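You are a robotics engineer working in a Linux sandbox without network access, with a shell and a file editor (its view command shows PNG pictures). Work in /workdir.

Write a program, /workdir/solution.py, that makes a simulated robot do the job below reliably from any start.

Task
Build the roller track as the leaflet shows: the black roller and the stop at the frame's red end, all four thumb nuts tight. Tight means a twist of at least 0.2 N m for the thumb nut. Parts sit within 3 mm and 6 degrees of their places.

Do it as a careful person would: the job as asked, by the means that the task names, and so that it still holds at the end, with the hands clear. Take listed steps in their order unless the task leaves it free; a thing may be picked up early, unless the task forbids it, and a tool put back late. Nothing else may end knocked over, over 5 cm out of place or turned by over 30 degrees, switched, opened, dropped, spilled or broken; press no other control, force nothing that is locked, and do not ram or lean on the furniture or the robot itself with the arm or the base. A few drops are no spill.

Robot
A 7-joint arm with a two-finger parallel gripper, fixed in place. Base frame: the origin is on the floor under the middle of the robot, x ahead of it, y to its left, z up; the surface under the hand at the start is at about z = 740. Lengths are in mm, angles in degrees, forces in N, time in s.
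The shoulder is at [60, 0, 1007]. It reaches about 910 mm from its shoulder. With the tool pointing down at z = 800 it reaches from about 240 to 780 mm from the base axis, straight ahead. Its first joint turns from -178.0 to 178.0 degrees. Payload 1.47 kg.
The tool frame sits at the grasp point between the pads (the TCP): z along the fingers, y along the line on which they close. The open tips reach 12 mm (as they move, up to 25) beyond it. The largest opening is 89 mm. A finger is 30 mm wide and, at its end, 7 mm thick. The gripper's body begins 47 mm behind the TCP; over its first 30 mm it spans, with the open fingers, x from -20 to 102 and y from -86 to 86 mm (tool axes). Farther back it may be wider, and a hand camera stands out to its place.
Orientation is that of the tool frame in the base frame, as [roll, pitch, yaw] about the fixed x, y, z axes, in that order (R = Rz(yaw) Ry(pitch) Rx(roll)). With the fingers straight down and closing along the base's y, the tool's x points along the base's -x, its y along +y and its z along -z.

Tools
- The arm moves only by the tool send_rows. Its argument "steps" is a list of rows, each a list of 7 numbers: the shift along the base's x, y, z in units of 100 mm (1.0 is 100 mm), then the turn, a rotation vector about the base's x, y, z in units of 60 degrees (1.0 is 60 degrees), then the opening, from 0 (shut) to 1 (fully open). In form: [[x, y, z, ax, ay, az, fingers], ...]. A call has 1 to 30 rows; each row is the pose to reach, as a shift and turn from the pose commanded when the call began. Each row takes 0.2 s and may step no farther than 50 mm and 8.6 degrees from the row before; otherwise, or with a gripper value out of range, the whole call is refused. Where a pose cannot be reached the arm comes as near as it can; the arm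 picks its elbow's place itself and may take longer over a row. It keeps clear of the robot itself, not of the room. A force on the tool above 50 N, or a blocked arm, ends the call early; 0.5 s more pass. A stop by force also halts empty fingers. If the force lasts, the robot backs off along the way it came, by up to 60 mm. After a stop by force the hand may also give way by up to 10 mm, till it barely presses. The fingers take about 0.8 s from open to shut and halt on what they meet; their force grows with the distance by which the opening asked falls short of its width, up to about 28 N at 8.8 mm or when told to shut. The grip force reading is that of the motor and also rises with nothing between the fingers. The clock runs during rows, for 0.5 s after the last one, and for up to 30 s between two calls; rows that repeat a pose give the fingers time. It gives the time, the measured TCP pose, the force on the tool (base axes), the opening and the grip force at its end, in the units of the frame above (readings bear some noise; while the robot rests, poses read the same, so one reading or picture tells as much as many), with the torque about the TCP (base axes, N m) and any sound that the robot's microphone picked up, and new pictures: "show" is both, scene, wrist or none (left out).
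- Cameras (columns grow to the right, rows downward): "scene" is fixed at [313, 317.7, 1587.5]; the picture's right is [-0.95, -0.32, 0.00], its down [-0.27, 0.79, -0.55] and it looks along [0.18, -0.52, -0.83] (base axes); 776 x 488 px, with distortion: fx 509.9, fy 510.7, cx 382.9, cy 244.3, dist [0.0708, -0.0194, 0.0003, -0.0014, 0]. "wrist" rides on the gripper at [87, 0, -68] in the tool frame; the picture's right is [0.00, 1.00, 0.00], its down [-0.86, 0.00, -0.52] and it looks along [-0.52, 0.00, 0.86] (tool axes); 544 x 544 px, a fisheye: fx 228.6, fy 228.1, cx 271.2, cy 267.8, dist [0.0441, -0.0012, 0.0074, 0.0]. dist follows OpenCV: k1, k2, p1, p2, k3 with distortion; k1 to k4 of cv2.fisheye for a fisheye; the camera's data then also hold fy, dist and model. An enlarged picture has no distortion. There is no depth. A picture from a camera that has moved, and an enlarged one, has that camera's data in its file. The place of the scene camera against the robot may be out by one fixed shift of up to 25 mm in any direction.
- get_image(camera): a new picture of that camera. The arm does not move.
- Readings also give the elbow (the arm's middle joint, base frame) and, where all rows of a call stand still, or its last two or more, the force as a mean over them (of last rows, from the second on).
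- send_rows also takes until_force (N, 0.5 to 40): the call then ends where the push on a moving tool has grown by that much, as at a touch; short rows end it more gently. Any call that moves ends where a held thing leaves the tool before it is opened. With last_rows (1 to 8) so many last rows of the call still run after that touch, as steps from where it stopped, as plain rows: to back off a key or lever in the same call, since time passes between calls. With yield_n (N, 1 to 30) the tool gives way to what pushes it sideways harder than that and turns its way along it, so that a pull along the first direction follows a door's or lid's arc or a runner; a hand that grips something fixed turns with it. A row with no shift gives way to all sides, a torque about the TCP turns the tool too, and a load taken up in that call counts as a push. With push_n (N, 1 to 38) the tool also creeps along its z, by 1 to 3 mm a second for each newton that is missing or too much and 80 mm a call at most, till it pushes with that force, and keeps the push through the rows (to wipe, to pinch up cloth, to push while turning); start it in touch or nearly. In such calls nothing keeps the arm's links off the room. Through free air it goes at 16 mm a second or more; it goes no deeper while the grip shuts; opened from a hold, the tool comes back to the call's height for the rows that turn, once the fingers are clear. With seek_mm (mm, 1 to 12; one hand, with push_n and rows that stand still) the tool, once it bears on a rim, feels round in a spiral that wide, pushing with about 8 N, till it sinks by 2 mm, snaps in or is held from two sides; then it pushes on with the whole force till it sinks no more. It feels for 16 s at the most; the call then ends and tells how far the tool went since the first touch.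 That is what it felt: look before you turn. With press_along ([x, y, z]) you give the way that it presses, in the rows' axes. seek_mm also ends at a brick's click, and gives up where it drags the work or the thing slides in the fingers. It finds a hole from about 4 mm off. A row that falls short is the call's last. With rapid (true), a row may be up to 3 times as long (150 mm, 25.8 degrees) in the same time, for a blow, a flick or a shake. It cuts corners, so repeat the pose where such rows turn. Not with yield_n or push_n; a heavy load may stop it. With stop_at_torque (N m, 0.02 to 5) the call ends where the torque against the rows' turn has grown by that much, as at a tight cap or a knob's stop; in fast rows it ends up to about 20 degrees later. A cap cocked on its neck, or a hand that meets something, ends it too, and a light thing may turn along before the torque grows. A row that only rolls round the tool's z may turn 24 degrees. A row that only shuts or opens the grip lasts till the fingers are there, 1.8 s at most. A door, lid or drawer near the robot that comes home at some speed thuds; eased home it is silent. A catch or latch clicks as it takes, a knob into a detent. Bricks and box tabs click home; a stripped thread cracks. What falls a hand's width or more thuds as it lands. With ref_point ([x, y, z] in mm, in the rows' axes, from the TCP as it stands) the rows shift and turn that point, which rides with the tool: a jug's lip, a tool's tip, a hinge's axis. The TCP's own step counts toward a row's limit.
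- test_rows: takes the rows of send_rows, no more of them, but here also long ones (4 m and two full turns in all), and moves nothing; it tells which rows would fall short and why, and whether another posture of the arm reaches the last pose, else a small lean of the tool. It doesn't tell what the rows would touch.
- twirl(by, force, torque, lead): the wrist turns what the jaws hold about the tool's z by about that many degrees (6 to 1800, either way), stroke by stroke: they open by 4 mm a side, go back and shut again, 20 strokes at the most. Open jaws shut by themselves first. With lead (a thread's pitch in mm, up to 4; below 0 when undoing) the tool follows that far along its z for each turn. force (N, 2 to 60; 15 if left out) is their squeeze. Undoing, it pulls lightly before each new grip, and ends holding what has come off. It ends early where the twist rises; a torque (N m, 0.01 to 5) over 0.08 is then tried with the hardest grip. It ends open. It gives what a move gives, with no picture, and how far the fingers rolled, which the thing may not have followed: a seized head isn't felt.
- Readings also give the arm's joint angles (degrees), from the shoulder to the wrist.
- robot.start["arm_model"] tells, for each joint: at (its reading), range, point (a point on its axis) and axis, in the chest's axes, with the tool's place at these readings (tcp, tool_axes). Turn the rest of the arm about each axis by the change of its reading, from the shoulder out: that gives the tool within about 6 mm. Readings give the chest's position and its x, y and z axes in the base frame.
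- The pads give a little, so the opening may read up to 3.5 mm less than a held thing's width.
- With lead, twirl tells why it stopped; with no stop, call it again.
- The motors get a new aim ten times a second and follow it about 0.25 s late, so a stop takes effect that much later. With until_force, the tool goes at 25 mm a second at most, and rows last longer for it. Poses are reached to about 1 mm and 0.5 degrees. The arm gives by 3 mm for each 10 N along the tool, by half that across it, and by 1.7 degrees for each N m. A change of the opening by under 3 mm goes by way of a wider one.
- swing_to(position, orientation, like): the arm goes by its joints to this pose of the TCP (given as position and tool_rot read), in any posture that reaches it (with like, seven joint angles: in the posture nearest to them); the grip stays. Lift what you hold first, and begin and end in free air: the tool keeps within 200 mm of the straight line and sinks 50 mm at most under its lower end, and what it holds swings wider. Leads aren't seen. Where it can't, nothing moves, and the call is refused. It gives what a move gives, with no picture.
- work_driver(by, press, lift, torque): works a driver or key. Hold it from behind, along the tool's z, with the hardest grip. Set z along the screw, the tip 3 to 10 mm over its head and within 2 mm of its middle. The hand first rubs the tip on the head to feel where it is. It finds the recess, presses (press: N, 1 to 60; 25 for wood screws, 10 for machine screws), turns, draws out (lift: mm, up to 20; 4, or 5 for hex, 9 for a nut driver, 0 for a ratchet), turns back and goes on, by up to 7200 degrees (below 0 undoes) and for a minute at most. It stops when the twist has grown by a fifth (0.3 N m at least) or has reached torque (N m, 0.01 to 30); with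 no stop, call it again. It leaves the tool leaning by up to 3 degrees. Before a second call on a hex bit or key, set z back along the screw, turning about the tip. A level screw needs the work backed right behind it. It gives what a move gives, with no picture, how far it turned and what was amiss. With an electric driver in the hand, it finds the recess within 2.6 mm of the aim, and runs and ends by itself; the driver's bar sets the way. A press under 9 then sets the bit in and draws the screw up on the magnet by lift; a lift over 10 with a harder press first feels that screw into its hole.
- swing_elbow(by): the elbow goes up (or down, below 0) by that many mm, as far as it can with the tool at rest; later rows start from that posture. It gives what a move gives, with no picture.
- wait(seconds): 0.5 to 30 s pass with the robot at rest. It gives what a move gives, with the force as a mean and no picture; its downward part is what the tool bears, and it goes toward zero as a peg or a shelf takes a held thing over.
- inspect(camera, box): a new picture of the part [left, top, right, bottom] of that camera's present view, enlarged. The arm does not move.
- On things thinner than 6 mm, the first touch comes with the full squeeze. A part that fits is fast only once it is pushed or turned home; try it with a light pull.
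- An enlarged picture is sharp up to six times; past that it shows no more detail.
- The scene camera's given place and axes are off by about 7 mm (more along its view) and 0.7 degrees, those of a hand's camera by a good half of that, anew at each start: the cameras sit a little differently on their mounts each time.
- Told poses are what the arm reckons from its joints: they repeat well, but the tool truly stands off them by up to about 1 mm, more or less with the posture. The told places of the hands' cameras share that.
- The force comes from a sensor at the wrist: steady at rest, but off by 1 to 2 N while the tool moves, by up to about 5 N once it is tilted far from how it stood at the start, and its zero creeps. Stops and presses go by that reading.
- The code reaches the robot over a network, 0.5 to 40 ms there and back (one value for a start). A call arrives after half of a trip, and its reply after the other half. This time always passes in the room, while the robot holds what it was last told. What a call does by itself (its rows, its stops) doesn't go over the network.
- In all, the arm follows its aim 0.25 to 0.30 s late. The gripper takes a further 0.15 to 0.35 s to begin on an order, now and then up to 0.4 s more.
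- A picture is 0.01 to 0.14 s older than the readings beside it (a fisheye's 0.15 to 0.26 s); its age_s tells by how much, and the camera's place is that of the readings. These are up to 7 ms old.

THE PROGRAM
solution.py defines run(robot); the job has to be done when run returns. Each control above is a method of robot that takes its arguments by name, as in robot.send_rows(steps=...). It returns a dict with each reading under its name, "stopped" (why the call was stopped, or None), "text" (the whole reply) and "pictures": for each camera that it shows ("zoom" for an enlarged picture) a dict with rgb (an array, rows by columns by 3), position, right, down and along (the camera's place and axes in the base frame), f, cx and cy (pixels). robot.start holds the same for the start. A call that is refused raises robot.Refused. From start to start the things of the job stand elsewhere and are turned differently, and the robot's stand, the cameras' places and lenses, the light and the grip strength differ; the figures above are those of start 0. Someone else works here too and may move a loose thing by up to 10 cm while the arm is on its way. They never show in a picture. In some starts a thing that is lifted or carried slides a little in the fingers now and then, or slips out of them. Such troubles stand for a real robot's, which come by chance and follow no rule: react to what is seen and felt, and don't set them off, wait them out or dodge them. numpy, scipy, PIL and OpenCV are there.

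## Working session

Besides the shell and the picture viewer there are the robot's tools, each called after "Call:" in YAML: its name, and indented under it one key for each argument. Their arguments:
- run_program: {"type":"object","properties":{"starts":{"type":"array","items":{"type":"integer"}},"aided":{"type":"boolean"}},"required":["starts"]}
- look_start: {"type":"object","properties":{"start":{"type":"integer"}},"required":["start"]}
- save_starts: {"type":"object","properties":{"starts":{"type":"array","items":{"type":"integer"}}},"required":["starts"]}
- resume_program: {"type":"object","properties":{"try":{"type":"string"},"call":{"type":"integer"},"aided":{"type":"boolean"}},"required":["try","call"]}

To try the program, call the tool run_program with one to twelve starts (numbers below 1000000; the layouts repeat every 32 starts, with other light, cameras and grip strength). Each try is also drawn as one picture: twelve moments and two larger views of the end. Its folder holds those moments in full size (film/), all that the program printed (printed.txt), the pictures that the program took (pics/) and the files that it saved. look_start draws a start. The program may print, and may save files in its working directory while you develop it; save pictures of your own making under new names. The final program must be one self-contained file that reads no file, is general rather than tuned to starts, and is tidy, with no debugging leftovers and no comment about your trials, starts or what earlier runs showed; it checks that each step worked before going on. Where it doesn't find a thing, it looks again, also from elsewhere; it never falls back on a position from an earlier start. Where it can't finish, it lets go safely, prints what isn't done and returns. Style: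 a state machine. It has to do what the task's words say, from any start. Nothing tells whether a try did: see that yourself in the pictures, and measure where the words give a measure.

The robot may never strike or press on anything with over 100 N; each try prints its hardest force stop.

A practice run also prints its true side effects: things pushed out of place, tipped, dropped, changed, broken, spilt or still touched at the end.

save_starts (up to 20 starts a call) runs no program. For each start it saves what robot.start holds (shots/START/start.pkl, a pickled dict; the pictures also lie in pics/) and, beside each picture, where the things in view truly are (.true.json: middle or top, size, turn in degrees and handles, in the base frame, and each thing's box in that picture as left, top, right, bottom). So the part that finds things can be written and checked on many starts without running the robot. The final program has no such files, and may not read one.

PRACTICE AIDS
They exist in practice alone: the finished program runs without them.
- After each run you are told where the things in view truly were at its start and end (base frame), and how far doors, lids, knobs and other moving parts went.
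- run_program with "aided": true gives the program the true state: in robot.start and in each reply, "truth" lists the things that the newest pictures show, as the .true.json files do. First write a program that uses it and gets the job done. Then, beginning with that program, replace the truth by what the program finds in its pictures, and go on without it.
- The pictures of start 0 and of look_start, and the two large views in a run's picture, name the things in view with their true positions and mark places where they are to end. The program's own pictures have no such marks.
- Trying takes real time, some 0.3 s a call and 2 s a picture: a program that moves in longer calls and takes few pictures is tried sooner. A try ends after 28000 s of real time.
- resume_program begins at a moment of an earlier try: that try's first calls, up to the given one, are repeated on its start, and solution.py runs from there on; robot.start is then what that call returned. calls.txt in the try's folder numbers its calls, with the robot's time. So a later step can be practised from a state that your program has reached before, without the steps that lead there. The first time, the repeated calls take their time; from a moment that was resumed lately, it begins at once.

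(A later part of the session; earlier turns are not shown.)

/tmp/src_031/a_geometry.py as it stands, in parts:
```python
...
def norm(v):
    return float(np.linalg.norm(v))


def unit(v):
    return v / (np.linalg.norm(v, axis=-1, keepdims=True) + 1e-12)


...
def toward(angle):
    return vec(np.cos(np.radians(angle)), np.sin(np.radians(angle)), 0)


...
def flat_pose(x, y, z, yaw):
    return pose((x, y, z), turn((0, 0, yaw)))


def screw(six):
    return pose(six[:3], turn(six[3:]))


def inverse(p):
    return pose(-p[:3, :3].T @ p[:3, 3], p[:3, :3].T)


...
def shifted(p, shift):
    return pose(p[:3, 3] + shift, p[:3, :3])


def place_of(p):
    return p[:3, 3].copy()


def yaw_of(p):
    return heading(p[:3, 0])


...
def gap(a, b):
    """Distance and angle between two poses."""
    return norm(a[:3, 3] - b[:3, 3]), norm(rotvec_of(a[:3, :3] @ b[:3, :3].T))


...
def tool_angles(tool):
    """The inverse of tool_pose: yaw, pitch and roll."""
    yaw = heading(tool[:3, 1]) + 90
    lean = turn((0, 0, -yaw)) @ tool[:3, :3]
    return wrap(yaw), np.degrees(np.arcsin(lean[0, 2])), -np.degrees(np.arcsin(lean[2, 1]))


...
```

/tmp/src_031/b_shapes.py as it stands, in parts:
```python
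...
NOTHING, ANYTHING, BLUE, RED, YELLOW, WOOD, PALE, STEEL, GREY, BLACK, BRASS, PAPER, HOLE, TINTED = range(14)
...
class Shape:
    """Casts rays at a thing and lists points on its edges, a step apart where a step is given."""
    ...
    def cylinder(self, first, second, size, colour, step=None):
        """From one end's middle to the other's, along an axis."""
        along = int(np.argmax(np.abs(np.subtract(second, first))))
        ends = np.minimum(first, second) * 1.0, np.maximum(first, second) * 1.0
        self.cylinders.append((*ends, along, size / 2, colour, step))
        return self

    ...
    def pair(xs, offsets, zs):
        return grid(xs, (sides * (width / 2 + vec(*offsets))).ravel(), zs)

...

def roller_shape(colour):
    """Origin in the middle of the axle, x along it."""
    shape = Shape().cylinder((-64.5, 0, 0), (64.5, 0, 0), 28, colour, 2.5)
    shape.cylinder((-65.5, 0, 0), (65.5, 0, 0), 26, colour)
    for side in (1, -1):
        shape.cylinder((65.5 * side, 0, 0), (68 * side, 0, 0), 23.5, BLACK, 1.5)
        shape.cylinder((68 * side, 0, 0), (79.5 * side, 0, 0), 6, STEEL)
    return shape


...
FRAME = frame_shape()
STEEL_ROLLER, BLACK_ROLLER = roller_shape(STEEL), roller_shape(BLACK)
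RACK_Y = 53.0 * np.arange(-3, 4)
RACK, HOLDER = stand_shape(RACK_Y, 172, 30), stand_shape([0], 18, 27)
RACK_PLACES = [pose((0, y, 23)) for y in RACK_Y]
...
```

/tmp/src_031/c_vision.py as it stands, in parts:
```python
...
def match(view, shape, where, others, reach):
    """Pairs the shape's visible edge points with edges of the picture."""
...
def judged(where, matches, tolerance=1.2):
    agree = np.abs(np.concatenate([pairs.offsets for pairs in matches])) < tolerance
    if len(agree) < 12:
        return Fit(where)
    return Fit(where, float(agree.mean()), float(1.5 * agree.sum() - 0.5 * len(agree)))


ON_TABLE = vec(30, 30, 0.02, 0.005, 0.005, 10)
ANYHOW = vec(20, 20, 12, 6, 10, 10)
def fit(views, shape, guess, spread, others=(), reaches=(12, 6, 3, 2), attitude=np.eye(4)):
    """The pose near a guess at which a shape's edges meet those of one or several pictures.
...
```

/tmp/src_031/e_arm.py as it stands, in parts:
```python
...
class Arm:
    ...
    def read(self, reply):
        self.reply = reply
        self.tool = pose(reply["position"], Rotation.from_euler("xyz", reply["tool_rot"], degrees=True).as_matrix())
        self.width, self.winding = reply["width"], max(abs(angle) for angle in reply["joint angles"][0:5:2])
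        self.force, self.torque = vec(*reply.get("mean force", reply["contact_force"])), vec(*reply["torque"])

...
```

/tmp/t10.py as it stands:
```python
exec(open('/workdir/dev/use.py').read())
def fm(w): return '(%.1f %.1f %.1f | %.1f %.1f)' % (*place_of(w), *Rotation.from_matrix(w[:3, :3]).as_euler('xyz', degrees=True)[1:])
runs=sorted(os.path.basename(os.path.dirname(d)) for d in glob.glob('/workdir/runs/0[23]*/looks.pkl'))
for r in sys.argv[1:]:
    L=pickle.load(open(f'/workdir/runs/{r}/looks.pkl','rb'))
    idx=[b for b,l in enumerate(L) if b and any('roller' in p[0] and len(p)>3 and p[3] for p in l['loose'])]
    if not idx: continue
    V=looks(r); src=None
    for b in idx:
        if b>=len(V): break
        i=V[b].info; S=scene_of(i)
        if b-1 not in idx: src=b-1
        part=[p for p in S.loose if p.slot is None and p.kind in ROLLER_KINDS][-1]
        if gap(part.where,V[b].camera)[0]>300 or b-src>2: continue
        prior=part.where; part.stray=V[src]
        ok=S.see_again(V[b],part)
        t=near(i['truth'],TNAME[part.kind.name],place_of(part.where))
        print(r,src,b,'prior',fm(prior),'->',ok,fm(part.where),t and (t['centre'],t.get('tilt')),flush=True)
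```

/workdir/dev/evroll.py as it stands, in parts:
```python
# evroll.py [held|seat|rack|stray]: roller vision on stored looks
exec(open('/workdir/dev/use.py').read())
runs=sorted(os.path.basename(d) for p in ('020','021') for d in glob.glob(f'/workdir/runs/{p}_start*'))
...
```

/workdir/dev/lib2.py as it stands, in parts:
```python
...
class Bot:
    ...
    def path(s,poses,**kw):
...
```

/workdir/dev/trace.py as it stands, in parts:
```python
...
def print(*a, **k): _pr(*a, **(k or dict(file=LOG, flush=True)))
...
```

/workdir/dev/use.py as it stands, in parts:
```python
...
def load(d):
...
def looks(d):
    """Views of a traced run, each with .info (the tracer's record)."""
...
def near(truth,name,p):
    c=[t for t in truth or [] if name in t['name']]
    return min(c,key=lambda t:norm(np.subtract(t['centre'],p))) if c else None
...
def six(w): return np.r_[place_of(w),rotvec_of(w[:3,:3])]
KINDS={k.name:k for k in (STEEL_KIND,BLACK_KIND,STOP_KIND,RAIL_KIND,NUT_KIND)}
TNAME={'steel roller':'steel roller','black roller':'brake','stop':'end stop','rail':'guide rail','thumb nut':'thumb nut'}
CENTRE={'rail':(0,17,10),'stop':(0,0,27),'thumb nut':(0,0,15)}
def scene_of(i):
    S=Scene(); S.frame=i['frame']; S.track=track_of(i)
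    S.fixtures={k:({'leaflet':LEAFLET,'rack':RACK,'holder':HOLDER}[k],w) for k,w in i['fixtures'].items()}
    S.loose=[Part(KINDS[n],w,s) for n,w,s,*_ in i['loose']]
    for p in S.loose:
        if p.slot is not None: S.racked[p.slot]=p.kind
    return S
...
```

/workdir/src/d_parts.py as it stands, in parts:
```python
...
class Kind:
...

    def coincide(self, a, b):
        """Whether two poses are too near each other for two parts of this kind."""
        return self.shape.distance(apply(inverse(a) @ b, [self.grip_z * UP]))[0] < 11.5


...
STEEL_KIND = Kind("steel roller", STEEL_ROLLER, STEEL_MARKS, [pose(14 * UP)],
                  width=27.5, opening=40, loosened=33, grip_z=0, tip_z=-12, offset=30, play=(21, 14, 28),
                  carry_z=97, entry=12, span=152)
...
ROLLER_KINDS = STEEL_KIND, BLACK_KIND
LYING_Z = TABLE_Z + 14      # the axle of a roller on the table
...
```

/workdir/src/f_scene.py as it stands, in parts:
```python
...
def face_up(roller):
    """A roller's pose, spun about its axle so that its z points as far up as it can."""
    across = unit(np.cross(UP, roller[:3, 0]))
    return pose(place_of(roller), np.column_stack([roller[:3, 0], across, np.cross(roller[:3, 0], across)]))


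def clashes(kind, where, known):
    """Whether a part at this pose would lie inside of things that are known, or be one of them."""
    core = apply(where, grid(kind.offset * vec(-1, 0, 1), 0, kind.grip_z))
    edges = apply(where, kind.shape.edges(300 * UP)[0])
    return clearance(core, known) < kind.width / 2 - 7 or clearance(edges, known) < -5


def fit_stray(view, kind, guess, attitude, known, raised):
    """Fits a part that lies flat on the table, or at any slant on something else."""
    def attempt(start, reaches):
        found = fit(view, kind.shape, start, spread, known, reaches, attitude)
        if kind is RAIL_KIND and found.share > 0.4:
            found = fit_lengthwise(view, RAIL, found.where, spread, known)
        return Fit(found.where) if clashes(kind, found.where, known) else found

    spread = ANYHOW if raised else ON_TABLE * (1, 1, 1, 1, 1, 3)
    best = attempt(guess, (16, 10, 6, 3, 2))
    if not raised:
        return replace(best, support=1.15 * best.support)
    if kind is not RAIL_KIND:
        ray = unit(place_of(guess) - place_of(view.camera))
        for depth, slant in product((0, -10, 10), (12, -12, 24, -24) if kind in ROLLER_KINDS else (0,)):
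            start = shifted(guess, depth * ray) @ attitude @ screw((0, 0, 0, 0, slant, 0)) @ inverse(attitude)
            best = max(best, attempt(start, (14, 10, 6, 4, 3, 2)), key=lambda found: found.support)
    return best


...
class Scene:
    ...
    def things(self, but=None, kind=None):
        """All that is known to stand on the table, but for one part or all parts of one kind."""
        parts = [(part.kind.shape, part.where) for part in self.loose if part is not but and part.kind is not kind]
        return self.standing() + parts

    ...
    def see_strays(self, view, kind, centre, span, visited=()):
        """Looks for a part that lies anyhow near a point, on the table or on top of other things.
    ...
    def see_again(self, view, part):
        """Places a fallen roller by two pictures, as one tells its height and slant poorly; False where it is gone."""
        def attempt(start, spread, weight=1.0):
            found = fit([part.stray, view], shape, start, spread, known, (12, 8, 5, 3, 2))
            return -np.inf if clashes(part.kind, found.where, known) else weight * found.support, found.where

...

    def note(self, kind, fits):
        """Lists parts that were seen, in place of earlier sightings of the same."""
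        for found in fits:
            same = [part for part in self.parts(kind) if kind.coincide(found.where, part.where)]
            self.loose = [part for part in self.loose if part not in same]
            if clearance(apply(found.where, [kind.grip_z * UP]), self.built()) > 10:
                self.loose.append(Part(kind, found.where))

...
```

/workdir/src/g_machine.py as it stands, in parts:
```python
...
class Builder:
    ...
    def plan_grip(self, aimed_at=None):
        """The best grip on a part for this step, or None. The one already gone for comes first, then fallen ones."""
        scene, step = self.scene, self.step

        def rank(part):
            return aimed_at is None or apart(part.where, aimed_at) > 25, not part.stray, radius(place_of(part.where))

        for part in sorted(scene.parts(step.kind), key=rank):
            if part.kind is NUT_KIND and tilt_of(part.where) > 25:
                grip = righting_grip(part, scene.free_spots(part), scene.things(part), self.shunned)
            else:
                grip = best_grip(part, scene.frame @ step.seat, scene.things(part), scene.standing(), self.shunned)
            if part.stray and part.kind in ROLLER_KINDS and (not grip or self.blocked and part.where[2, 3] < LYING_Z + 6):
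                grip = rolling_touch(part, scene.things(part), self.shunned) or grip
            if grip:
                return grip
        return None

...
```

View /workdir/v/a.png

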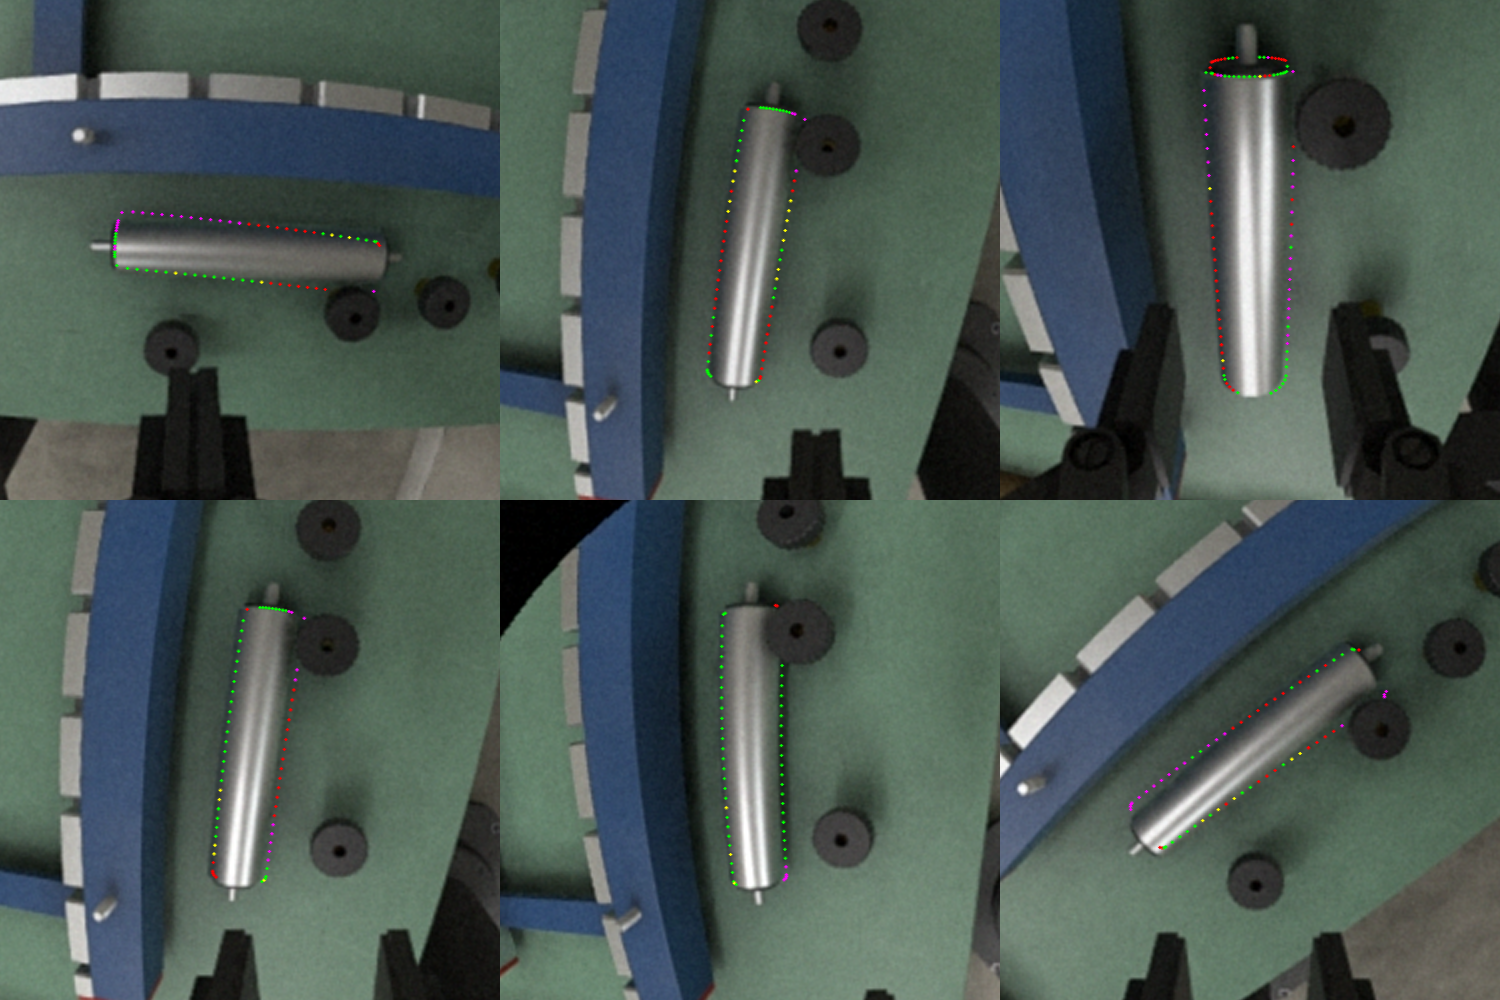

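```bash
cd /workdir; cat > /tmp/t13.py <<'EOF'
exec(open('/workdir/dev/use.py').read())
def slim(d):
    shape = Shape().cylinder((-64.5, 0, 0), (64.5, 0, 0), d, STEEL, 2.5)
    shape.cylinder((-65.5, 0, 0), (65.5, 0, 0), d-2, STEEL)
    for side in (1, -1):
        shape.cylinder((65.5 * side, 0, 0), (68 * side, 0, 0), min(23.5,d-2.5), BLACK, 1.5)
        shape.cylinder((68 * side, 0, 0), (79.5 * side, 0, 0), 6, STEEL)
    return shape
SH={d:slim(d) for d in (28,25,23,21)}
runs=sorted(os.path.basename(os.path.dirname(d)) for d in glob.glob('/workdir/runs/0[23]*/looks.pkl'))
tot={d:[] for d in SH}
for r in runs:
    L=pickle.load(open(f'/workdir/runs/{r}/looks.pkl','rb'))
    def lying(l): return [t for t in l['truth'] or [] if t['name']=='steel roller' and abs(t['centre'][2]-754)<1.1 and norm(np.subtract(t['centre'],place_of(l['tool'])))<230]
    idx=[b for b,l in enumerate(L) if lying(l)]
    if not idx: continue
    V=looks(r)
    for b in idx[:9]:
        if b>=len(V): break
        i=V[b].info; S=scene_of(i); S.loose=[p for p in S.loose if p.slot is not None or p.kind is not STEEL_KIND]
        t=lying(i)[0]; true=flat_pose(*t['centre'][:2],754,t['yaw']+90)
        out=[]
        for d,s in SH.items():
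            f=fit(V[b],s,true@flat_pose(3,2,0,1.5),ON_TABLE,S.things(),(10,6,3,2)); e=six(inverse(true)@f.where)
            out.append('%d: %.2f s%3.0f (%4.1f %4.1f %4.1f)'%(d,f.share,f.support,e[0],e[1],e[5])); tot[d].append(f.share)
        print(r,'%2d'%b,'%.0f'%gap(true,V[b].camera)[0],*out,flush=True)
for d in SH: print(d,np.mean(tot[d]),np.mean(np.array(tot[d])>0.6))
EOF
timeout 170 python3 /tmp/t13.py
```

```text
026_start36 30 217 28: 0.83 s 35 ( 0.6 -1.6  1.0) 25: 0.70 s 33 (-0.3 -0.5  0.8) 23: 0.72 s 37 (-0.6  0.4  0.5) 21: 0.58 s 24 (-0.9  1.1  0.6)
026_start36 31 251 28: 1.00 s 18 ( 3.0 -0.5 -0.2) 25: 0.81 s 15 ( 3.0 -3.3 -0.3) 23: 0.76 s 16 ( 3.1 -5.7  1.1) 21: 0.85 s 21 ( 3.0 -7.9  0.8)
026_start36 32 218 28: 0.78 s 30 ( 0.4 -1.0  0.3) 25: 0.80 s 38 ( 0.6 -1.0 -0.9) 23: 0.65 s 26 ( 0.4 -0.4 -0.9) 21: 0.50 s 14 ( 3.0  0.4 -0.6)
026_start36 33 259 28: 0.89 s 15 ( 3.0 -0.5 -0.7) 25: 0.73 s 13 ( 3.0 -3.2 -0.7) 23: 0.69 s 14 ( 3.1 -5.2  0.5) 21: 0.75 s 18 ( 3.0 -7.0  0.4)
026_start36 34 185 28: 0.00 s  0 ( 3.0  2.0  1.5) 25: 0.00 s  0 ( 3.0  2.0  1.5) 23: 0.00 s  0 ( 3.0  2.0  1.5) 21: 0.00 s  0 ( 3.0  2.0  1.5)
026_start36 35 243 28: 0.00 s  0 ( 3.0  2.0  1.5) 25: 0.00 s  0 ( 3.0  2.0  1.5) 23: 0.00 s  0 ( 3.0  2.0  1.5) 21: 0.00 s  0 ( 3.0  2.0  1.5)
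026_start36 36 172 28: 0.88 s 34 (-0.3 -0.4  0.6) 25: 0.61 s 28 ( 0.5  1.1  0.5) 23: 0.56 s 24 ( 0.9  1.8  0.7) 21: 0.55 s 24 ( 1.3  2.5  0.2)
026_start36 37 257 28: 0.85 s 26 ( 0.7 -0.1 -1.0) 25: 0.72 s 17 ( 0.5 -2.9 -0.6) 23: 0.81 s 20 ( 0.2 -4.8 -0.4) 21: 0.78 s 18 (-0.0 -7.0  0.1)
026_start36 38 214 28: 0.00 s  0 ( 3.0  2.0  1.5) 25: 0.00 s  0 ( 3.0  2.0  1.5) 23: 0.00 s  0 ( 3.0  2.0  1.5) 21: 0.00 s  0 ( 3.0  2.0  1.5)
026_start40 16 218 28: 0.80 s 36 ( 1.7 -1.8  2.5) 25: 0.79 s 50 ( 1.1 -1.0  1.3) 23: 0.66 s 36 ( 1.3 -0.1  1.5) 21: 0.60 s 28 ( 1.4  0.9  1.2)
026_start45  8 235 28: 0.59 s 30 (-0.6  3.8  0.4) 25: 0.83 s 58 (-0.6  2.3  0.3) 23: 0.79 s 52 (-0.5  2.2 -0.1) 21: 0.67 s 40 (-0.6  1.7 -0.4)
026_start45  9 321 28: 0.00 s  0 ( 3.0  2.0  1.5) 25: 0.00 s  0 ( 3.0  2.0  1.5) 23: 0.00 s  0 ( 3.0 -3.5 -1.1) 21: 0.00 s  0 ( 2.9 -4.7 -0.7)
026_start45 10 271 28: 0.00 s  0 ( 3.0  2.0  1.5) 25: 0.00 s  0 ( 3.0  2.0  1.5) 23: 0.73 s  9 ( 5.7 13.6 -2.4) 21: 1.00 s 13 ( 4.2 11.6 -2.1)
026_start45 11 236 28: 0.70 s 18 (-0.4 -0.1 -0.1) 25: 0.67 s 15 (-0.1 -1.6 -0.9) 23: 0.61 s 13 ( 1.3 -4.0  0.5) 21: 0.65 s 14 ( 1.7 -5.3  0.4)
026_start45 12 243 28: 0.70 s 38 (-0.6  1.8  2.7) 25: 0.65 s 33 (-0.4 -0.5  2.1) 23: 0.69 s 34 (-0.1 -1.9  2.0) 21: 0.74 s 38 ( 0.1 -3.2  1.9)
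026_start45 13 220 28: 0.86 s 65 (-0.7  2.1  2.1) 25: 0.69 s 40 (-0.6  1.9  1.4) 23: 0.49 s 16 ( 0.0  0.3  0.7) 21: 0.46 s 12 ( 0.7  0.4  1.5)
026_start45 14 265 28: 0.68 s 12 ( 3.0  2.3  1.7) 25: 0.61 s 10 ( 3.0  3.8  0.7) 23: 0.79 s 19 ( 2.8  7.3  1.6) 21: 1.00 s 27 ( 3.0  7.4 -0.3)
026_start45 15 248 28: 0.87 s 54 (-0.6  2.1  2.2) 25: 0.80 s 44 (-0.7 -1.1 -0.8) 23: 0.66 s 30 (-0.6 -7.5 -5.3) 21: 0.70 s 30 ( 0.8 -8.7 -4.3)
026_start45 16 267 28: 0.97 s 36 (-0.3  1.1  1.4) 25: 0.90 s 36 (-0.2 -0.8  1.4) 23: 0.92 s 34 (-0.1 -2.5  1.4) 21: 0.89 s 31 ( 0.1 -4.1  1.4)
026_start49 12 222 28: 0.96 s 51 ( 3.1  2.7  1.2) 25: 0.93 s 64 (-0.6  2.4  0.7) 23: 0.88 s 56 (-0.8  2.3  0.4) 21: 0.43 s 10 (-1.1  3.0 -1.8)
026_start49 13 174 28: 0.81 s 86 (-0.1  1.7  1.1) 25: 0.77 s 70 ( 0.0  2.4  0.9) 23: 0.67 s 51 ( 0.6  2.8  0.6) 21: 0.45 s 18 ( 1.7  1.2  1.4)
026_start51 21 241 28: 0.82 s 44 (-0.7  2.6  1.5) 25: 0.89 s 54 ( 1.7  2.1  1.1) 23: 0.89 s 56 ( 2.4  2.7  0.3) 21: 0.61 s 27 ( 2.7  3.0 -1.0)
026_start51 22 175 28: 0.77 s 66 ( 1.2  1.6  0.4) 25: 0.86 s 74 ( 1.2  2.1  0.5) 23: 0.69 s 50 ( 1.5  1.9  0.4) 21: 0.52 s 26 ( 1.9  1.8  1.6)
026_start53 12 227 28: 0.81 s 45 ( 3.1  1.4  0.6) 25: 0.87 s 54 ( 3.9  1.3  0.5) 23: 0.80 s 49 ( 2.8  1.3 -0.3) 21: 0.52 s 20 (-1.3 -0.3 -0.1)
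026_start53 13 189 28: 0.88 s 98 ( 0.0  1.0  0.9) 25: 0.87 s 84 ( 0.0  1.0  0.6) 23: 0.70 s 58 ( 0.2  1.3 -0.1) 21: 0.38 s  6 ( 1.3  0.0  1.0)
026_start53 19 244 28: 0.94 s 64 ( 0.0 -0.2 -0.3) 25: 0.76 s 44 ( 0.8  0.2  0.2) 23: 0.62 s 29 ( 2.0  0.9  0.2) 21: 0.73 s 42 ( 2.1  1.5 -0.3)
026_start53 20 258 28: 0.70 s 18 (-3.7 -0.7 -2.4) 25: 0.70 s 16 (-3.6 -1.7 -2.5) 23: 0.69 s 16 (-3.8 -3.4 -2.5) 21: 0.70 s 15 (-3.9 -5.1 -2.4)
026_start53 21 234 28: 0.85 s 80 (-0.1 -0.0 -0.6) 25: 0.65 s 47 (-0.1  5.2 -1.1) 23: 0.74 s 54 ( 0.1  6.7 -1.7) 21: 0.90 s 78 (-0.2  7.2 -1.0)
026_start53 23 203 28: 0.91 s 60 (-0.2 -0.1 -0.5) 25: 0.61 s 38 ( 0.2  2.5 -0.4) 23: 0.81 s 64 ( 0.6  3.6 -0.8) 21: 0.80 s 61 ( 0.8  3.5 -0.9)
026_start53 24 277 28: 0.00 s  0 (-0.7 -1.8 -2.4) 25: 0.00 s  0 ( 3.0  2.0  1.5) 23: 0.00 s  0 ( 3.0  2.0  1.5) 21: 0.00 s  0 ( 3.0  2.0  1.5)
026_start53 27 230 28: 0.97 s 67 ( 0.2  0.3 -0.7) 25: 0.78 s 43 ( 2.3  3.7 -1.1) 23: 0.83 s 48 ( 4.2  4.8  0.1) 21: 0.88 s 53 ( 2.9  4.8 -0.6)
026_start53 28 286 28: 1.00 s 12 (-1.1  0.5  0.3) 25: 0.00 s  0 ( 3.0  2.0  1.5) 23: 0.00 s  0 ( 3.0  2.0  1.5) 21: 0.00 s  0 ( 3.0  2.0  1.5)
030_start1  8 251 28: 0.88 s 71 (-0.1 -0.1 -0.2) 25: 0.73 s 50 (-0.2  0.9 -0.1) 23: 0.82 s 60 (-0.3  2.2  0.0) 21: 0.82 s 56 (-0.3  3.0 -0.6)
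030_start1  9 259 28: 0.63 s 42 (-0.4  1.2  1.5) 25: 0.79 s 60 (-0.4  1.3  1.5) 23: 0.89 s 68 (-0.1  1.9  0.9) 21: 0.83 s 56 ( 0.2  1.9  0.5)
030_start1 10 166 28: 0.73 s 66 ( 0.0 -0.5 -0.1) 25: 0.71 s 56 (-0.0 -0.3  0.0) 23: 0.70 s 52 (-0.1  0.6 -0.9) 21: 0.53 s 28 (-0.3  1.6 -0.8)
030_start2  8 225 28: 0.48 s 16 ( 0.5  0.7  1.4) 25: 0.64 s 41 ( 0.6  1.7  0.7) 23: 0.85 s 68 ( 0.8  1.5 -0.5) 21: 0.84 s 62 ( 0.9  1.9  0.1)
030_start2 11 224 28: 0.53 s 20 ( 0.5  0.6  1.2) 25: 0.63 s 36 ( 0.9  1.5  0.5) 23: 0.90 s 65 ( 1.0  1.3 -0.4) 21: 0.88 s 58 ( 1.2  1.7  0.0)
030_start2 12 226 28: 0.64 s 47 ( 0.7  0.3  0.7) 25: 0.89 s 80 ( 0.7  0.6 -0.6) 23: 0.90 s 78 ( 0.7  0.9 -0.3) 21: 0.87 s 70 ( 0.6  1.0 -0.2)
030_start2 13 172 28: 0.75 s 66 ( 0.4 -0.2  0.0) 25: 0.81 s 70 ( 0.3  0.6  0.1) 23: 0.81 s 70 ( 0.3  0.9  0.2) 21: 0.71 s 52 ( 0.2  1.3 -0.6)
030_start3  8 209 28: 0.42 s  9 (-1.6 -0.9  2.2) 25: 0.49 s 24 (-1.3 -0.6  1.1) 23: 0.68 s 49 (-0.1 -0.8 -0.6) 21: 0.67 s 48 (-1.7 -0.1 -0.4)
030_start3 10 192 28: 0.84 s 68 ( 0.1 -0.3 -0.4) 25: 0.66 s 43 (-0.1  1.1 -0.4) 23: 0.85 s 68 (-0.3  2.3 -0.6) 21: 0.84 s 64 (-0.2  2.9 -0.9)
030_start4  8 213 28: 0.62 s 30 ( 2.7 -2.2 -1.2) 25: 0.66 s 44 ( 0.5 -0.9 -0.4) 23: 0.58 s 32 ( 1.0  0.1 -0.2) 21: 0.76 s 53 ( 1.5  1.1 -0.4)
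030_start4  9 215 28: 0.47 s 21 ( 0.3  1.1  2.1) 25: 0.50 s 25 ( 0.4 -0.2 -1.0) 23: 0.63 s 42 ( 0.4  0.1 -1.6) 21: 0.72 s 53 ( 0.5  0.8 -1.2)
030_start4 10 167 28: 0.81 s 75 ( 0.4  1.1  0.3) 25: 0.85 s 75 ( 0.5  1.4 -0.5) 23: 0.74 s 58 ( 0.4  1.3 -1.4) 21: 0.57 s 32 ( 0.5  1.6 -2.6)
031_start2  8 223 28: 0.78 s 44 ( 5.5 -0.2  0.8) 25: 0.85 s 62 ( 0.9 -1.3 -0.2) 23: 0.86 s 62 ( 1.0 -1.5 -0.2) 21: 0.58 s 28 ( 1.3 -0.9  0.6)
031_start2  9 225 28: 0.76 s 28 ( 2.2  0.8  0.4) 25: 0.88 s 58 ( 3.3 -2.3  0.2) 23: 0.94 s 63 ( 0.2 -1.8  0.1) 21: 0.87 s 56 (-0.2 -2.4  0.1)
031_start2 10 226 28: 0.94 s 62 ( 1.4  0.2  0.3) 25: 0.77 s 46 ( 0.6 -1.0  0.5) 23: 0.60 s 26 ( 1.9 -1.0  1.6) 21: 0.41 s  8 ( 2.6 -0.5  3.8)
031_start2 11 189 28: 0.71 s 58 ( 0.4 -0.1  0.8) 25: 0.80 s 68 (-0.5 -1.7 -0.0) 23: 0.83 s 69 (-0.4 -1.8  0.0) 21: 0.60 s 37 ( 0.1 -1.2  0.4)
031_start2 12 228 28: 0.91 s 57 ( 1.3  0.5  0.0) 25: 0.66 s 34 ( 0.6 -1.0 -0.1) 23: 0.81 s 50 ( 2.2 -1.8  0.4) 21: 0.82 s 52 ( 1.1 -2.5  0.5)
031_start2 13 226 28: 0.67 s 34 ( 1.0  0.5  0.4) 25: 0.46 s 12 ( 0.2 -1.0  0.3) 23: 0.46 s 12 (-0.4 -2.0  0.2) 21: 0.46 s 14 (-1.5 -3.1  0.2)
031_start2 14 174 28: 0.80 s 72 (-1.0  0.6  0.2) 25: 0.59 s 38 (-0.6 -0.3 -0.8) 23: 0.35 s  2 (-1.0 -0.8 -1.4) 21: 0.49 s 22 (-0.6  2.7 -1.4)
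031_start2 15 183 28: 0.75 s 48 (-0.5  0.6  0.1) 25: 0.61 s 50 (-0.3 -0.9 -0.1) 23: 0.58 s 43 ( 0.0 -1.7  0.1) 21: 0.47 s 24 ( 0.2 -2.9  0.2)
031_start2 16 226 28: 0.67 s 33 ( 0.9  0.5  0.3) 25: 0.46 s 12 ( 0.7 -1.0  0.3) 23: 0.48 s 15 ( 2.0 -2.0  0.3) 21: 0.45 s 12 ( 1.4 -3.0  0.3)
031_start3  8 222 28: 0.91 s 40 ( 3.2  2.4 -1.1) 25: 0.74 s 46 ( 1.5  1.2 -1.1) 23: 0.51 s 20 ( 1.5 -1.0 -2.1) 21: 0.58 s 27 ( 1.7 -2.4 -2.0)
031_start3 11 269 28: 0.00 s  0 ( 3.0  2.0  1.5) 25: 0.00 s  0 ( 3.0  2.0  1.5) 23: 0.00 s  0 ( 3.0  2.0  1.5) 21: 0.00 s  0 ( 3.0  2.0  1.5)
031_start4  8 228 28: 0.91 s 30 ( 0.8 -3.6 -0.2) 25: 0.84 s 28 ( 1.2 -2.1 -0.3) 23: 0.88 s 53 ( 1.5 -0.7 -0.2) 21: 0.90 s 56 ( 1.8  0.0 -0.3)
031_start4  9 230 28: 0.34 s  0 (-1.9  0.2  5.2) 25: 0.44 s  9 (-2.8 -0.8  3.1) 23: 0.56 s 21 (-1.7 -1.0 -0.0) 21: 0.87 s 50 ( 2.2 -0.0 -0.1)
031_start4 10 232 28: 0.93 s 27 (-4.2 -3.2 -0.2) 25: 0.97 s 28 ( 0.6 -1.7 -0.5) 23: 0.82 s 28 ( 1.1 -1.3 -0.3) 21: 0.59 s 26 (-2.4  0.7 -0.3)
031_start4 11 192 28: 0.41 s 10 (-1.3  0.2  3.9) 25: 0.49 s 22 (-1.1  0.2  2.8) 23: 0.72 s 55 (-0.5  0.3  0.1) 21: 0.78 s 61 (-0.4  0.2 -0.7)
031_start4 12 229 28: 0.65 s 33 (-1.6 -2.8  0.4) 25: 0.87 s 56 (-1.6 -1.7 -0.3) 23: 0.78 s 44 (-3.2 -1.7  0.2) 21: 0.65 s 32 (-3.0  0.1  0.2)
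031_start4 13 232 28: 0.67 s 32 ( 0.4 -2.9 -0.4) 25: 0.88 s 52 ( 0.5 -1.9 -0.5) 23: 0.50 s 16 (-0.5 -0.5 -0.5) 21: 0.68 s 34 ( 0.5  0.7 -0.3)
031_start4 14 230 28: 0.57 s 22 (-0.4 -2.9 -0.4) 25: 0.98 s 60 (-0.2 -1.5 -0.4) 23: 0.85 s 48 (-0.0 -1.6  0.1) 21: 0.57 s 22 ( 1.3  0.1  0.1)
031_start4 15 231 28: 0.60 s 28 (-2.4 -2.7  0.7) 25: 0.86 s 55 ( 1.4 -2.0 -0.4) 23: 0.82 s 52 (-0.6 -2.2 -0.1) 21: 0.50 s 18 ( 1.4 -0.3 -0.4)
032_start2  8 224 28: 0.86 s 28 ( 3.4  0.4  0.4) 25: 0.87 s 62 ( 0.8 -1.8 -0.1) 23: 0.89 s 62 ( 1.0 -1.9  0.0) 21: 0.62 s 32 ( 1.2 -1.7 -0.2)
032_start2  9 226 28: 0.97 s 34 ( 2.0  0.7  0.4) 25: 0.71 s 38 ( 0.6 -1.2 -0.9) 23: 0.93 s 62 ( 1.6 -2.1  0.2) 21: 0.86 s 57 ( 1.6 -2.7  0.1)
032_start2 10 191 28: 0.64 s 48 (-0.1  0.2  0.3) 25: 0.75 s 62 (-0.4 -1.9  0.3) 23: 0.80 s 66 (-0.2 -1.9 -0.1) 21: 0.59 s 36 (-0.0 -1.3  0.2)
032_start2 11 231 28: 0.72 s 40 ( 2.5 -1.6  0.2) 25: 0.91 s 56 (-0.1 -1.7  0.3) 23: 0.85 s 52 ( 1.1 -2.2  0.5) 21: 0.47 s 14 ( 2.6 -1.6  0.4)
032_start2 12 260 28: 0.86 s 62 ( 0.2 -0.3  0.9) 25: 0.83 s 54 ( 0.3 -1.6  0.8) 23: 0.72 s 36 ( 1.0 -2.7  0.4) 21: 0.94 s 56 ( 1.6 -3.3  0.7)
032_start2 13 272 28: 0.78 s 16 ( 0.2  0.7  0.2) 25: 0.49 s 11 ( 0.8 -7.0  5.0) 23: 0.53 s 13 ( 0.4 -7.1  3.2) 21: 0.86 s 16 (-0.3 -9.2 -0.0)
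032_start2 14 172 28: 0.90 s 65 (-0.0 -0.5 -0.0) 25: 0.71 s 54 ( 0.3  1.5  0.6) 23: 0.63 s 40 ( 0.4  1.9  0.7) 21: 0.64 s 40 ( 0.7  3.1  0.2)
032_start2 15 165 28: 0.87 s 68 ( 0.1 -0.7 -0.0) 25: 0.72 s 54 ( 0.3  1.4  0.1) 23: 0.65 s 43 ( 0.5  1.8  0.4) 21: 0.65 s 40 ( 0.7  3.0  0.2)
032_start2 16 218 28: 0.43 s 10 (-1.2  6.3 -3.7) 25: 0.59 s 32 (-0.8  4.0 -2.0) 23: 0.59 s 30 (-1.0  3.3 -0.8) 21: 0.55 s 28 (-1.2  3.2  0.7)
032_start3  8 222 28: 0.89 s 30 ( 2.6  2.8 -1.6) 25: 0.88 s 52 ( 1.3  1.6 -1.0) 23: 0.64 s 34 ( 1.4 -0.0 -2.2) 21: 0.68 s 38 ( 1.6 -4.2  0.9)
032_start3  9 224 28: 0.85 s 32 (-0.1  2.2 -0.7) 25: 0.73 s 34 (-0.1  0.9 -0.6) 23: 0.66 s 38 (-0.4 -0.5 -1.6) 21: 0.65 s 38 (-0.7 -2.5 -0.1)
032_start3 10 190 28: 0.75 s 44 ( 0.4  5.0 -0.0) 25: 0.56 s 31 ( 0.3  3.5  0.1) 23: 0.59 s 36 ( 0.4  2.5  0.2) 21: 0.73 s 54 ( 0.3  1.0  0.5)
032_start3 11 228 28: 0.44 s 11 (-0.5  0.3  0.1) 25: 0.51 s 21 (-0.8 -4.2 -0.1) 23: 0.74 s 47 (-1.0 -3.1 -0.1) 21: 0.80 s 54 (-1.0 -2.6 -0.6)
032_start3 12 268 28: 0.83 s 44 ( 3.1  1.5  0.0) 25: 0.54 s 19 (11.4  0.3  0.8) 23: 0.41 s  6 ( 8.5 -5.2 -3.7) 21: 0.72 s 33 ( 5.2 -4.2 -1.3)
032_start3 16 235 28: 0.70 s 38 ( 0.7 -1.3 -1.3) 25: 0.79 s 54 ( 0.8 -1.2 -0.1) 23: 0.59 s 30 ( 1.0  0.9 -2.3) 21: 0.79 s 48 ( 1.2  1.6 -0.9)
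032_start3 17 223 28: 0.63 s 31 ( 0.7 -0.3 -2.7) 25: 0.63 s 39 ( 0.8 -0.1 -2.4) 23: 0.72 s 46 ( 1.0 -0.3 -0.3) 21: 0.75 s 51 ( 1.2  0.6 -0.4)
032_start3 18 168 28: 0.44 s 17 (-1.6  2.0  1.4) 25: 0.40 s 10 (-1.4  0.6  1.7) 23: 0.61 s 39 (-0.3  0.4 -0.2) 21: 0.85 s 70 (-0.4 -0.2 -0.7)
032_start3 19 223 28: 0.61 s 28 ( 0.8 -0.7 -2.4) 25: 0.65 s 41 ( 0.8 -0.9  0.1) 23: 0.70 s 45 ( 1.0 -0.2  0.1) 21: 0.76 s 52 ( 1.3  0.8 -0.2)
032_start4  8 228 28: 1.00 s 32 (-1.2 -3.6  0.3) 25: 0.84 s 28 ( 1.4 -2.3  0.1) 23: 0.86 s 52 ( 1.1 -0.8  0.3) 21: 0.86 s 52 ( 1.8 -0.0  0.3)
032_start4  9 231 28: 0.35 s  2 ( 2.4  1.0  6.3) 25: 0.57 s 20 (-2.6 -2.7  1.4) 23: 0.58 s 24 (-3.0 -1.1  0.6) 21: 0.89 s 52 ( 2.7 -0.1  0.5)
032_start4 10 190 28: 0.49 s 24 (-0.7  3.5 -1.0) 25: 0.70 s 40 (-0.1 -2.6  0.5) 23: 0.72 s 55 (-0.5  0.0  0.8) 21: 0.87 s 73 (-0.4  0.0 -0.1)
032_start4 11 229 28: 0.48 s 14 (-2.2 -3.6  0.4) 25: 0.89 s 56 (-1.0 -2.2  0.3) 23: 0.88 s 54 (-2.6 -2.8  0.4) 21: 0.48 s 15 ( 1.3 -1.7  0.3)
032_start4 12 232 28: 0.67 s 32 ( 0.3 -3.3  0.4) 25: 0.88 s 52 ( 0.8 -2.3  0.3) 23: 0.46 s 12 ( 0.7 -1.0  0.3) 21: 0.64 s 30 (-2.5  0.1  0.6)
032_start4 13 165 28: 0.62 s 46 (-0.6 -2.0  1.3) 25: 0.74 s 60 (-0.5 -2.3  0.3) 23: 0.51 s 25 (-0.5 -2.1  0.2) 21: 0.56 s 30 (-1.3 -0.4  0.6)
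28 0.6827897176365231 0.7586206896551724
25 0.6597248757888339 0.7471264367816092
23 0.6533079649105149 0.7011494252873564
21 0.6339601408763172 0.6091954022988506
```

```bash
cd /workdir; cat > /tmp/e10.py <<'EOF'
def sub(path, old, new):
    s = open(path).read(); assert s.count(old) == 1, (path, old, s.count(old)); open(path, 'w').write(s.replace(old, new))
B, F, D, G = '/workdir/src/b_shapes.py', '/workdir/src/f_scene.py', '/workdir/src/d_parts.py', '/workdir/src/g_machine.py'
sub(B, '''def roller_shape(colour):''', '''def roller_shape(colour, diameter=28.0):''')
sub(B, '''(64.5, 0, 0), 28, colour, 2.5)''', '''(64.5, 0, 0), diameter, colour, 2.5)''')
sub(B, '''(65.5, 0, 0), 26, colour)''', '''(65.5, 0, 0), diameter - 2, colour)''')
sub(B, '''(68 * side, 0, 0), 23.5, BLACK, 1.5)''', '''(68 * side, 0, 0), min(23.5, diameter - 2.5), BLACK, 1.5)''')
sub(B, '''roller_shape(STEEL), roller_shape(BLACK)
''', '''roller_shape(STEEL), roller_shape(BLACK)
MIRRORING_ROLLER = roller_shape(STEEL, 22)      # what shows of a steel roller whose flanks mirror the table
''')
sub(D, '''    def coincide(self, a, b):''', '''    def guises(self):
        """The shapes that it may show where it lies on the table."""
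        return [self.shape] + [MIRRORING_ROLLER] * (self.shape is STEEL_ROLLER)

    def coincide(self, a, b):''')
sub(F, '''    def attempt(start, reaches):
        found = fit(view, kind.shape, start, spread, known, reaches, attitude)
''', '''    def attempt(shape, start, reaches=(16, 10, 6, 3, 2)):
        found = fit(view, shape, start, spread, known, reaches, attitude)
''')
sub(F, '''    best = attempt(guess, (16, 10, 6, 3, 2))
    if not raised:
        return replace(best, support=1.15 * best.support)
''', '''    if not raised:
        best = max((attempt(shape, guess) for shape in kind.guises()), key=lambda found: found.support)
        return replace(best, support=1.15 * best.support)
    best = attempt(kind.shape, guess)
''')
sub(F, '''attempt(start, (14, 10, 6, 4, 3, 2)), key''', '''attempt(kind.shape, start, (14, 10, 6, 4, 3, 2)), key''')
s = open(F).read(); i = s.index("        def attempt(start, spread, weight=1.0):"); j = s.index("    def note(self, kind, fits):")
s = s[:i] + '''        def attempt(shape, start, spread, weight=1.0):
            found = fit([part.stray, view], shape, start, spread, known, (12, 8, 5, 3, 2))
            return -np.inf if clashes(kind, found.where, known) else weight * found.support, found.where

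        if part.kind not in ROLLER_KINDS:
            return False
        kind, known, ray = part.kind, self.things(part), unit(place_of(part.where) - place_of(part.stray.camera))
        lying = flat_pose(*place_of(part.where) + (LYING_Z - part.where[2, 3]) / ray[2] * ray, yaw_of(part.where))
        fits = [attempt(shape, lying, ON_TABLE, 1.15) for shape in kind.guises()]
        fits += [attempt(kind.shape, shifted(part.where, depth * ray) @ screw((0, 0, 0, 0, slant, 0)), ANYHOW)
                 for depth, slant in product((0, -15, 15, -30, 30), (0, 12, -12))]
        part.where = face_up(max(fits, key=lambda pair: pair[0])[1])
        shapes = kind.guises() if part.where[2, 3] < LYING_Z + 6 else [kind.shape]
        share = max(judged(part.where, [match(view, shape, part.where, known, 3)]).share for shape in shapes)
        return share > 0.55 and not clashes(kind, part.where, known)

''' + s[j:]
open(F, 'w').write(s)
sub(G, '''            if part.stray and part.kind in ROLLER_KINDS and (not grip or self.blocked and part.where[2, 3] < LYING_Z + 6):
''', '''            wedged = not grip or self.blocked and part.where[2, 3] < LYING_Z + 6
            if wedged and part.stray and part.kind in ROLLER_KINDS:
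''')
EOF
python3 /tmp/e10.py; cat > /tmp/t14.py <<'EOF'
exec(open(sys.argv[1] if False else __import__('sys').argv[1]).read())
def fm(w): return '(%.0f %.0f %.0f | %.0f %.0f)' % (*place_of(w), *Rotation.from_matrix(w[:3, :3]).as_euler('xyz', degrees=True)[1:])
for r,ks in (('032_start3',(11,18,19,21,23)),('030_start2',(8,9)),('030_start3',(8,)),('031_start4',(9,13,14,15,16)),('025_start58',(8,26)),('024_start31',(21,)),('026_start35',(38,))):
    V=looks(r)
    for k in ks:
        i=V[k].info; S=scene_of(i); S.loose=[p for p in S.loose if p.slot is not None or p.kind is not STEEL_KIND]
        c=place_of(i['tool'])+30*toward(tool_angles(i['tool'])[0]); n=len(S.loose)
        g=S.see_strays(V[k],STEEL_KIND,c,200)
        t=near(i['truth'],'steel roller',g) if g is not None else None
        print(r,k,fm(S.loose[-1].where) if len(S.loose)>n else g, t and t['centre'],flush=True)
EOF
sed -i '1s/.*/import sys; exec(open(sys.argv[1]).read())/' /tmp/t14.py
(python3 /tmp/t14.py /tmp/use_old.py > /tmp/o1.txt 2>&1 &); python3 /tmp/t14.py dev/use.py > /tmp/o2.txt 2>&1; sleep 2; paste /tmp/o1.txt /tmp/o2.txt | column -t -s$'\t'
```

```text
bash: column: command not found
```

```bash
cd /workdir; (python3 /tmp/t10.py 021_start19 025_start57 026_start36 021_start12 024_start31 025_start58 020_start23 025_start64 026_start35 > /tmp/o3.txt 2>&1 &); python3 /tmp/t10.py 021_start27 031_start4 031_start2 032_start3 > /tmp/o4.txt 2>&1; sleep 3; cat /tmp/o3.txt /tmp/o4.txt
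```

```text
021_start19 19 20 prior (227.0 109.6 801.0 | -11.4 56.6) -> False (227.0 109.6 801.0 | 0.6 56.6) ([539.0, 269.0, 781.0], 15)
025_start57 28 29 prior (420.1 548.9 754.0 | -0.0 137.7) -> True (421.8 544.3 754.0 | -0.0 138.9) ([422.0, 543.0, 763.0], 6)
026_start36 10 11 prior (310.9 -185.0 821.2 | 6.7 97.2) -> False (272.9 -223.3 787.1 | 0.2 90.3) ([433.0, -27.0, 788.0], 19)
026_start36 16 17 prior (541.9 -147.6 788.2 | 7.0 -0.3) -> True (542.1 -147.6 791.2 | 6.7 -0.2) ([545.0, -146.0, 781.0], 15)
026_start36 16 18 prior (500.1 -111.2 769.0 | 1.1 178.2) -> False (551.3 -115.3 816.3 | -32.6 -173.8) ([545.0, -146.0, 781.0], 15)
026_start36 30 31 prior (560.8 -122.0 754.0 | 0.0 8.3) -> True (560.3 -122.3 754.0 | -0.0 8.3) ([562.0, -120.0, 754.0], 74)
026_start36 30 32 prior (560.8 -122.0 754.0 | 0.0 8.3) -> True (561.2 -122.1 754.0 | 0.0 8.1) ([562.0, -120.0, 754.0], 74)
021_start12 8 9 prior (495.4 -91.0 805.5 | 0.9 -179.9) -> False (501.7 -83.8 795.8 | -0.5 -178.8) ([535.0, 168.0, 763.0], 15)
024_start31 21 22 prior (408.7 542.6 772.8 | 10.9 115.4) -> True (408.8 542.2 774.5 | 11.9 115.5) ([408.0, 542.0, 773.0], 16)
025_start58 8 9 prior (355.5 19.1 786.5 | -9.3 86.0) -> True (352.1 23.1 779.0 | 3.2 91.2) ([350.0, 23.0, 779.0], 151)
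025_start58 8 10 prior (352.1 23.1 779.0 | 3.2 91.2) -> True (350.4 22.0 774.0 | 8.6 92.9) ([350.0, 23.0, 779.0], 151)
025_start58 26 27 prior (492.2 -173.5 804.0 | -0.6 161.3) -> True (491.4 -175.7 808.6 | 3.2 159.4) ([491.0, -176.0, 808.0], 108)
025_start58 26 28 prior (491.4 -175.7 808.6 | 3.2 159.4) -> True (491.4 -175.7 808.4 | 2.9 159.3) ([491.0, -176.0, 808.0], 108)
020_start23 23 24 prior (289.4 216.1 800.7 | 9.7 138.7) -> False (300.8 191.9 787.1 | -2.3 138.7) ([597.0, 322.0, 781.0], 15)
025_start64 11 12 prior (475.3 -108.6 770.7 | -1.9 -2.6) -> True (472.6 -106.1 777.5 | -2.0 -2.9) ([473.0, -103.0, 781.0], 15)
026_start35 26 27 prior (34.8 592.1 754.0 | 0.0 176.7) -> False (34.9 591.2 754.0 | -0.0 176.5) ([37.0, 589.0, 763.0], 15)
026_start35 38 39 prior (213.0 502.0 770.7 | 14.6 102.9) -> True (212.7 502.3 772.2 | 16.3 102.7) ([212.0, 503.0, 772.0], 99)
021_start27 40 41 prior (566.5 336.6 754.0 | 0.0 42.5) -> True (563.8 334.8 789.6 | 6.6 42.1) ([564.0, 336.0, 793.0], 45)
021_start27 40 42 prior (569.2 318.1 756.0 | 5.2 44.0) -> True (555.3 326.6 780.9 | 6.4 42.1) ([564.0, 336.0, 793.0], 45)
021_start27 46 47 prior (572.4 352.1 810.1 | 9.0 40.0) -> True (566.1 338.1 798.4 | 6.1 42.5) ([564.0, 336.0, 793.0], 45)
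021_start27 50 51 prior (559.4 350.7 754.0 | -0.0 39.8) -> True (564.7 339.4 787.9 | 0.3 40.6) ([566.0, 338.0, 781.0], 45)
021_start27 54 55 prior (588.4 348.1 823.2 | 2.9 43.4) -> True (565.6 336.9 783.0 | 0.1 42.9) ([566.0, 338.0, 781.0], 45)
021_start27 54 56 prior (558.8 330.8 754.0 | -0.0 42.7) -> True (565.2 337.6 781.3 | -1.4 42.5) ([566.0, 338.0, 781.0], 45)
021_start27 57 58 prior (567.3 337.1 754.0 | 0.0 42.3) -> True (565.8 336.8 778.5 | -1.5 42.3) ([566.0, 338.0, 781.0], 45)
031_start4 8 9 prior (609.9 94.4 754.0 | -0.0 174.7) -> True (611.1 97.4 754.0 | -0.0 174.7) ([610.0, 98.0, 754.0], 81)
031_start4 8 10 prior (608.9 94.1 754.0 | 0.0 174.6) -> True (611.2 96.9 754.0 | -0.0 174.4) ([610.0, 98.0, 754.0], 81)
031_start4 12 13 prior (610.2 108.2 754.0 | -0.0 175.1) -> True (609.5 109.1 749.1 | -0.1 174.8) ([612.0, 111.0, 754.0], 27)
031_start4 12 14 prior (620.5 94.4 814.3 | -3.8 174.8) -> True (621.3 83.1 782.8 | 2.0 174.4) ([612.0, 111.0, 754.0], 27)
031_start4 16 17 prior (539.1 -214.3 816.6 | 0.5 -0.9) -> False (537.9 -199.7 791.9 | 6.9 0.5) ([574.0, -1.0, 763.0], 15)
031_start2 8 9 prior (553.7 15.2 754.0 | 0.0 3.1) -> True (554.2 14.1 754.0 | 0.0 3.0) ([553.0, 16.0, 754.0], 45)
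031_start2 8 10 prior (553.3 16.8 754.0 | -0.0 3.3) -> True (553.6 15.8 754.0 | -0.0 3.5) ([553.0, 16.0, 754.0], 45)
031_start2 12 13 prior (555.9 3.0 754.0 | 0.0 2.5) -> True (555.0 3.0 754.0 | -0.0 2.8) ([555.0, 3.0, 754.0], 9)
031_start2 12 14 prior (554.6 3.0 754.7 | -2.1 3.0) -> True (554.3 3.1 754.0 | 0.0 3.1) ([555.0, 3.0, 754.0], 9)
032_start3 8 9 prior (354.2 383.9 754.0 | 0.0 -0.6) -> True (351.8 383.8 754.0 | 0.0 -0.7) ([352.0, 381.0, 754.0], 45)
032_start3 8 10 prior (351.8 383.8 754.0 | 0.0 -0.7) -> True (352.3 384.4 754.0 | 0.0 -0.8) ([352.0, 381.0, 754.0], 45)
032_start3 16 17 prior (352.8 355.4 754.0 | 0.0 -178.9) -> True (352.7 355.0 754.0 | 0.0 -179.5) ([352.0, 357.0, 754.0], 63)
032_start3 16 18 prior (352.7 355.0 754.0 | 0.0 -179.5) -> True (351.7 356.6 754.0 | 0.0 -179.5) ([352.0, 357.0, 754.0], 63)
032_start3 20 21 prior (294.4 496.8 814.0 | -1.4 90.4) -> False (279.5 497.4 789.8 | 1.2 91.3) ([352.0, 357.0, 754.0], 63)
032_start3 20 22 prior (337.4 286.1 798.2 | 11.0 -9.7) -> False (379.1 227.6 754.0 | -0.0 -0.3) ([352.0, 357.0, 754.0], 63)
```

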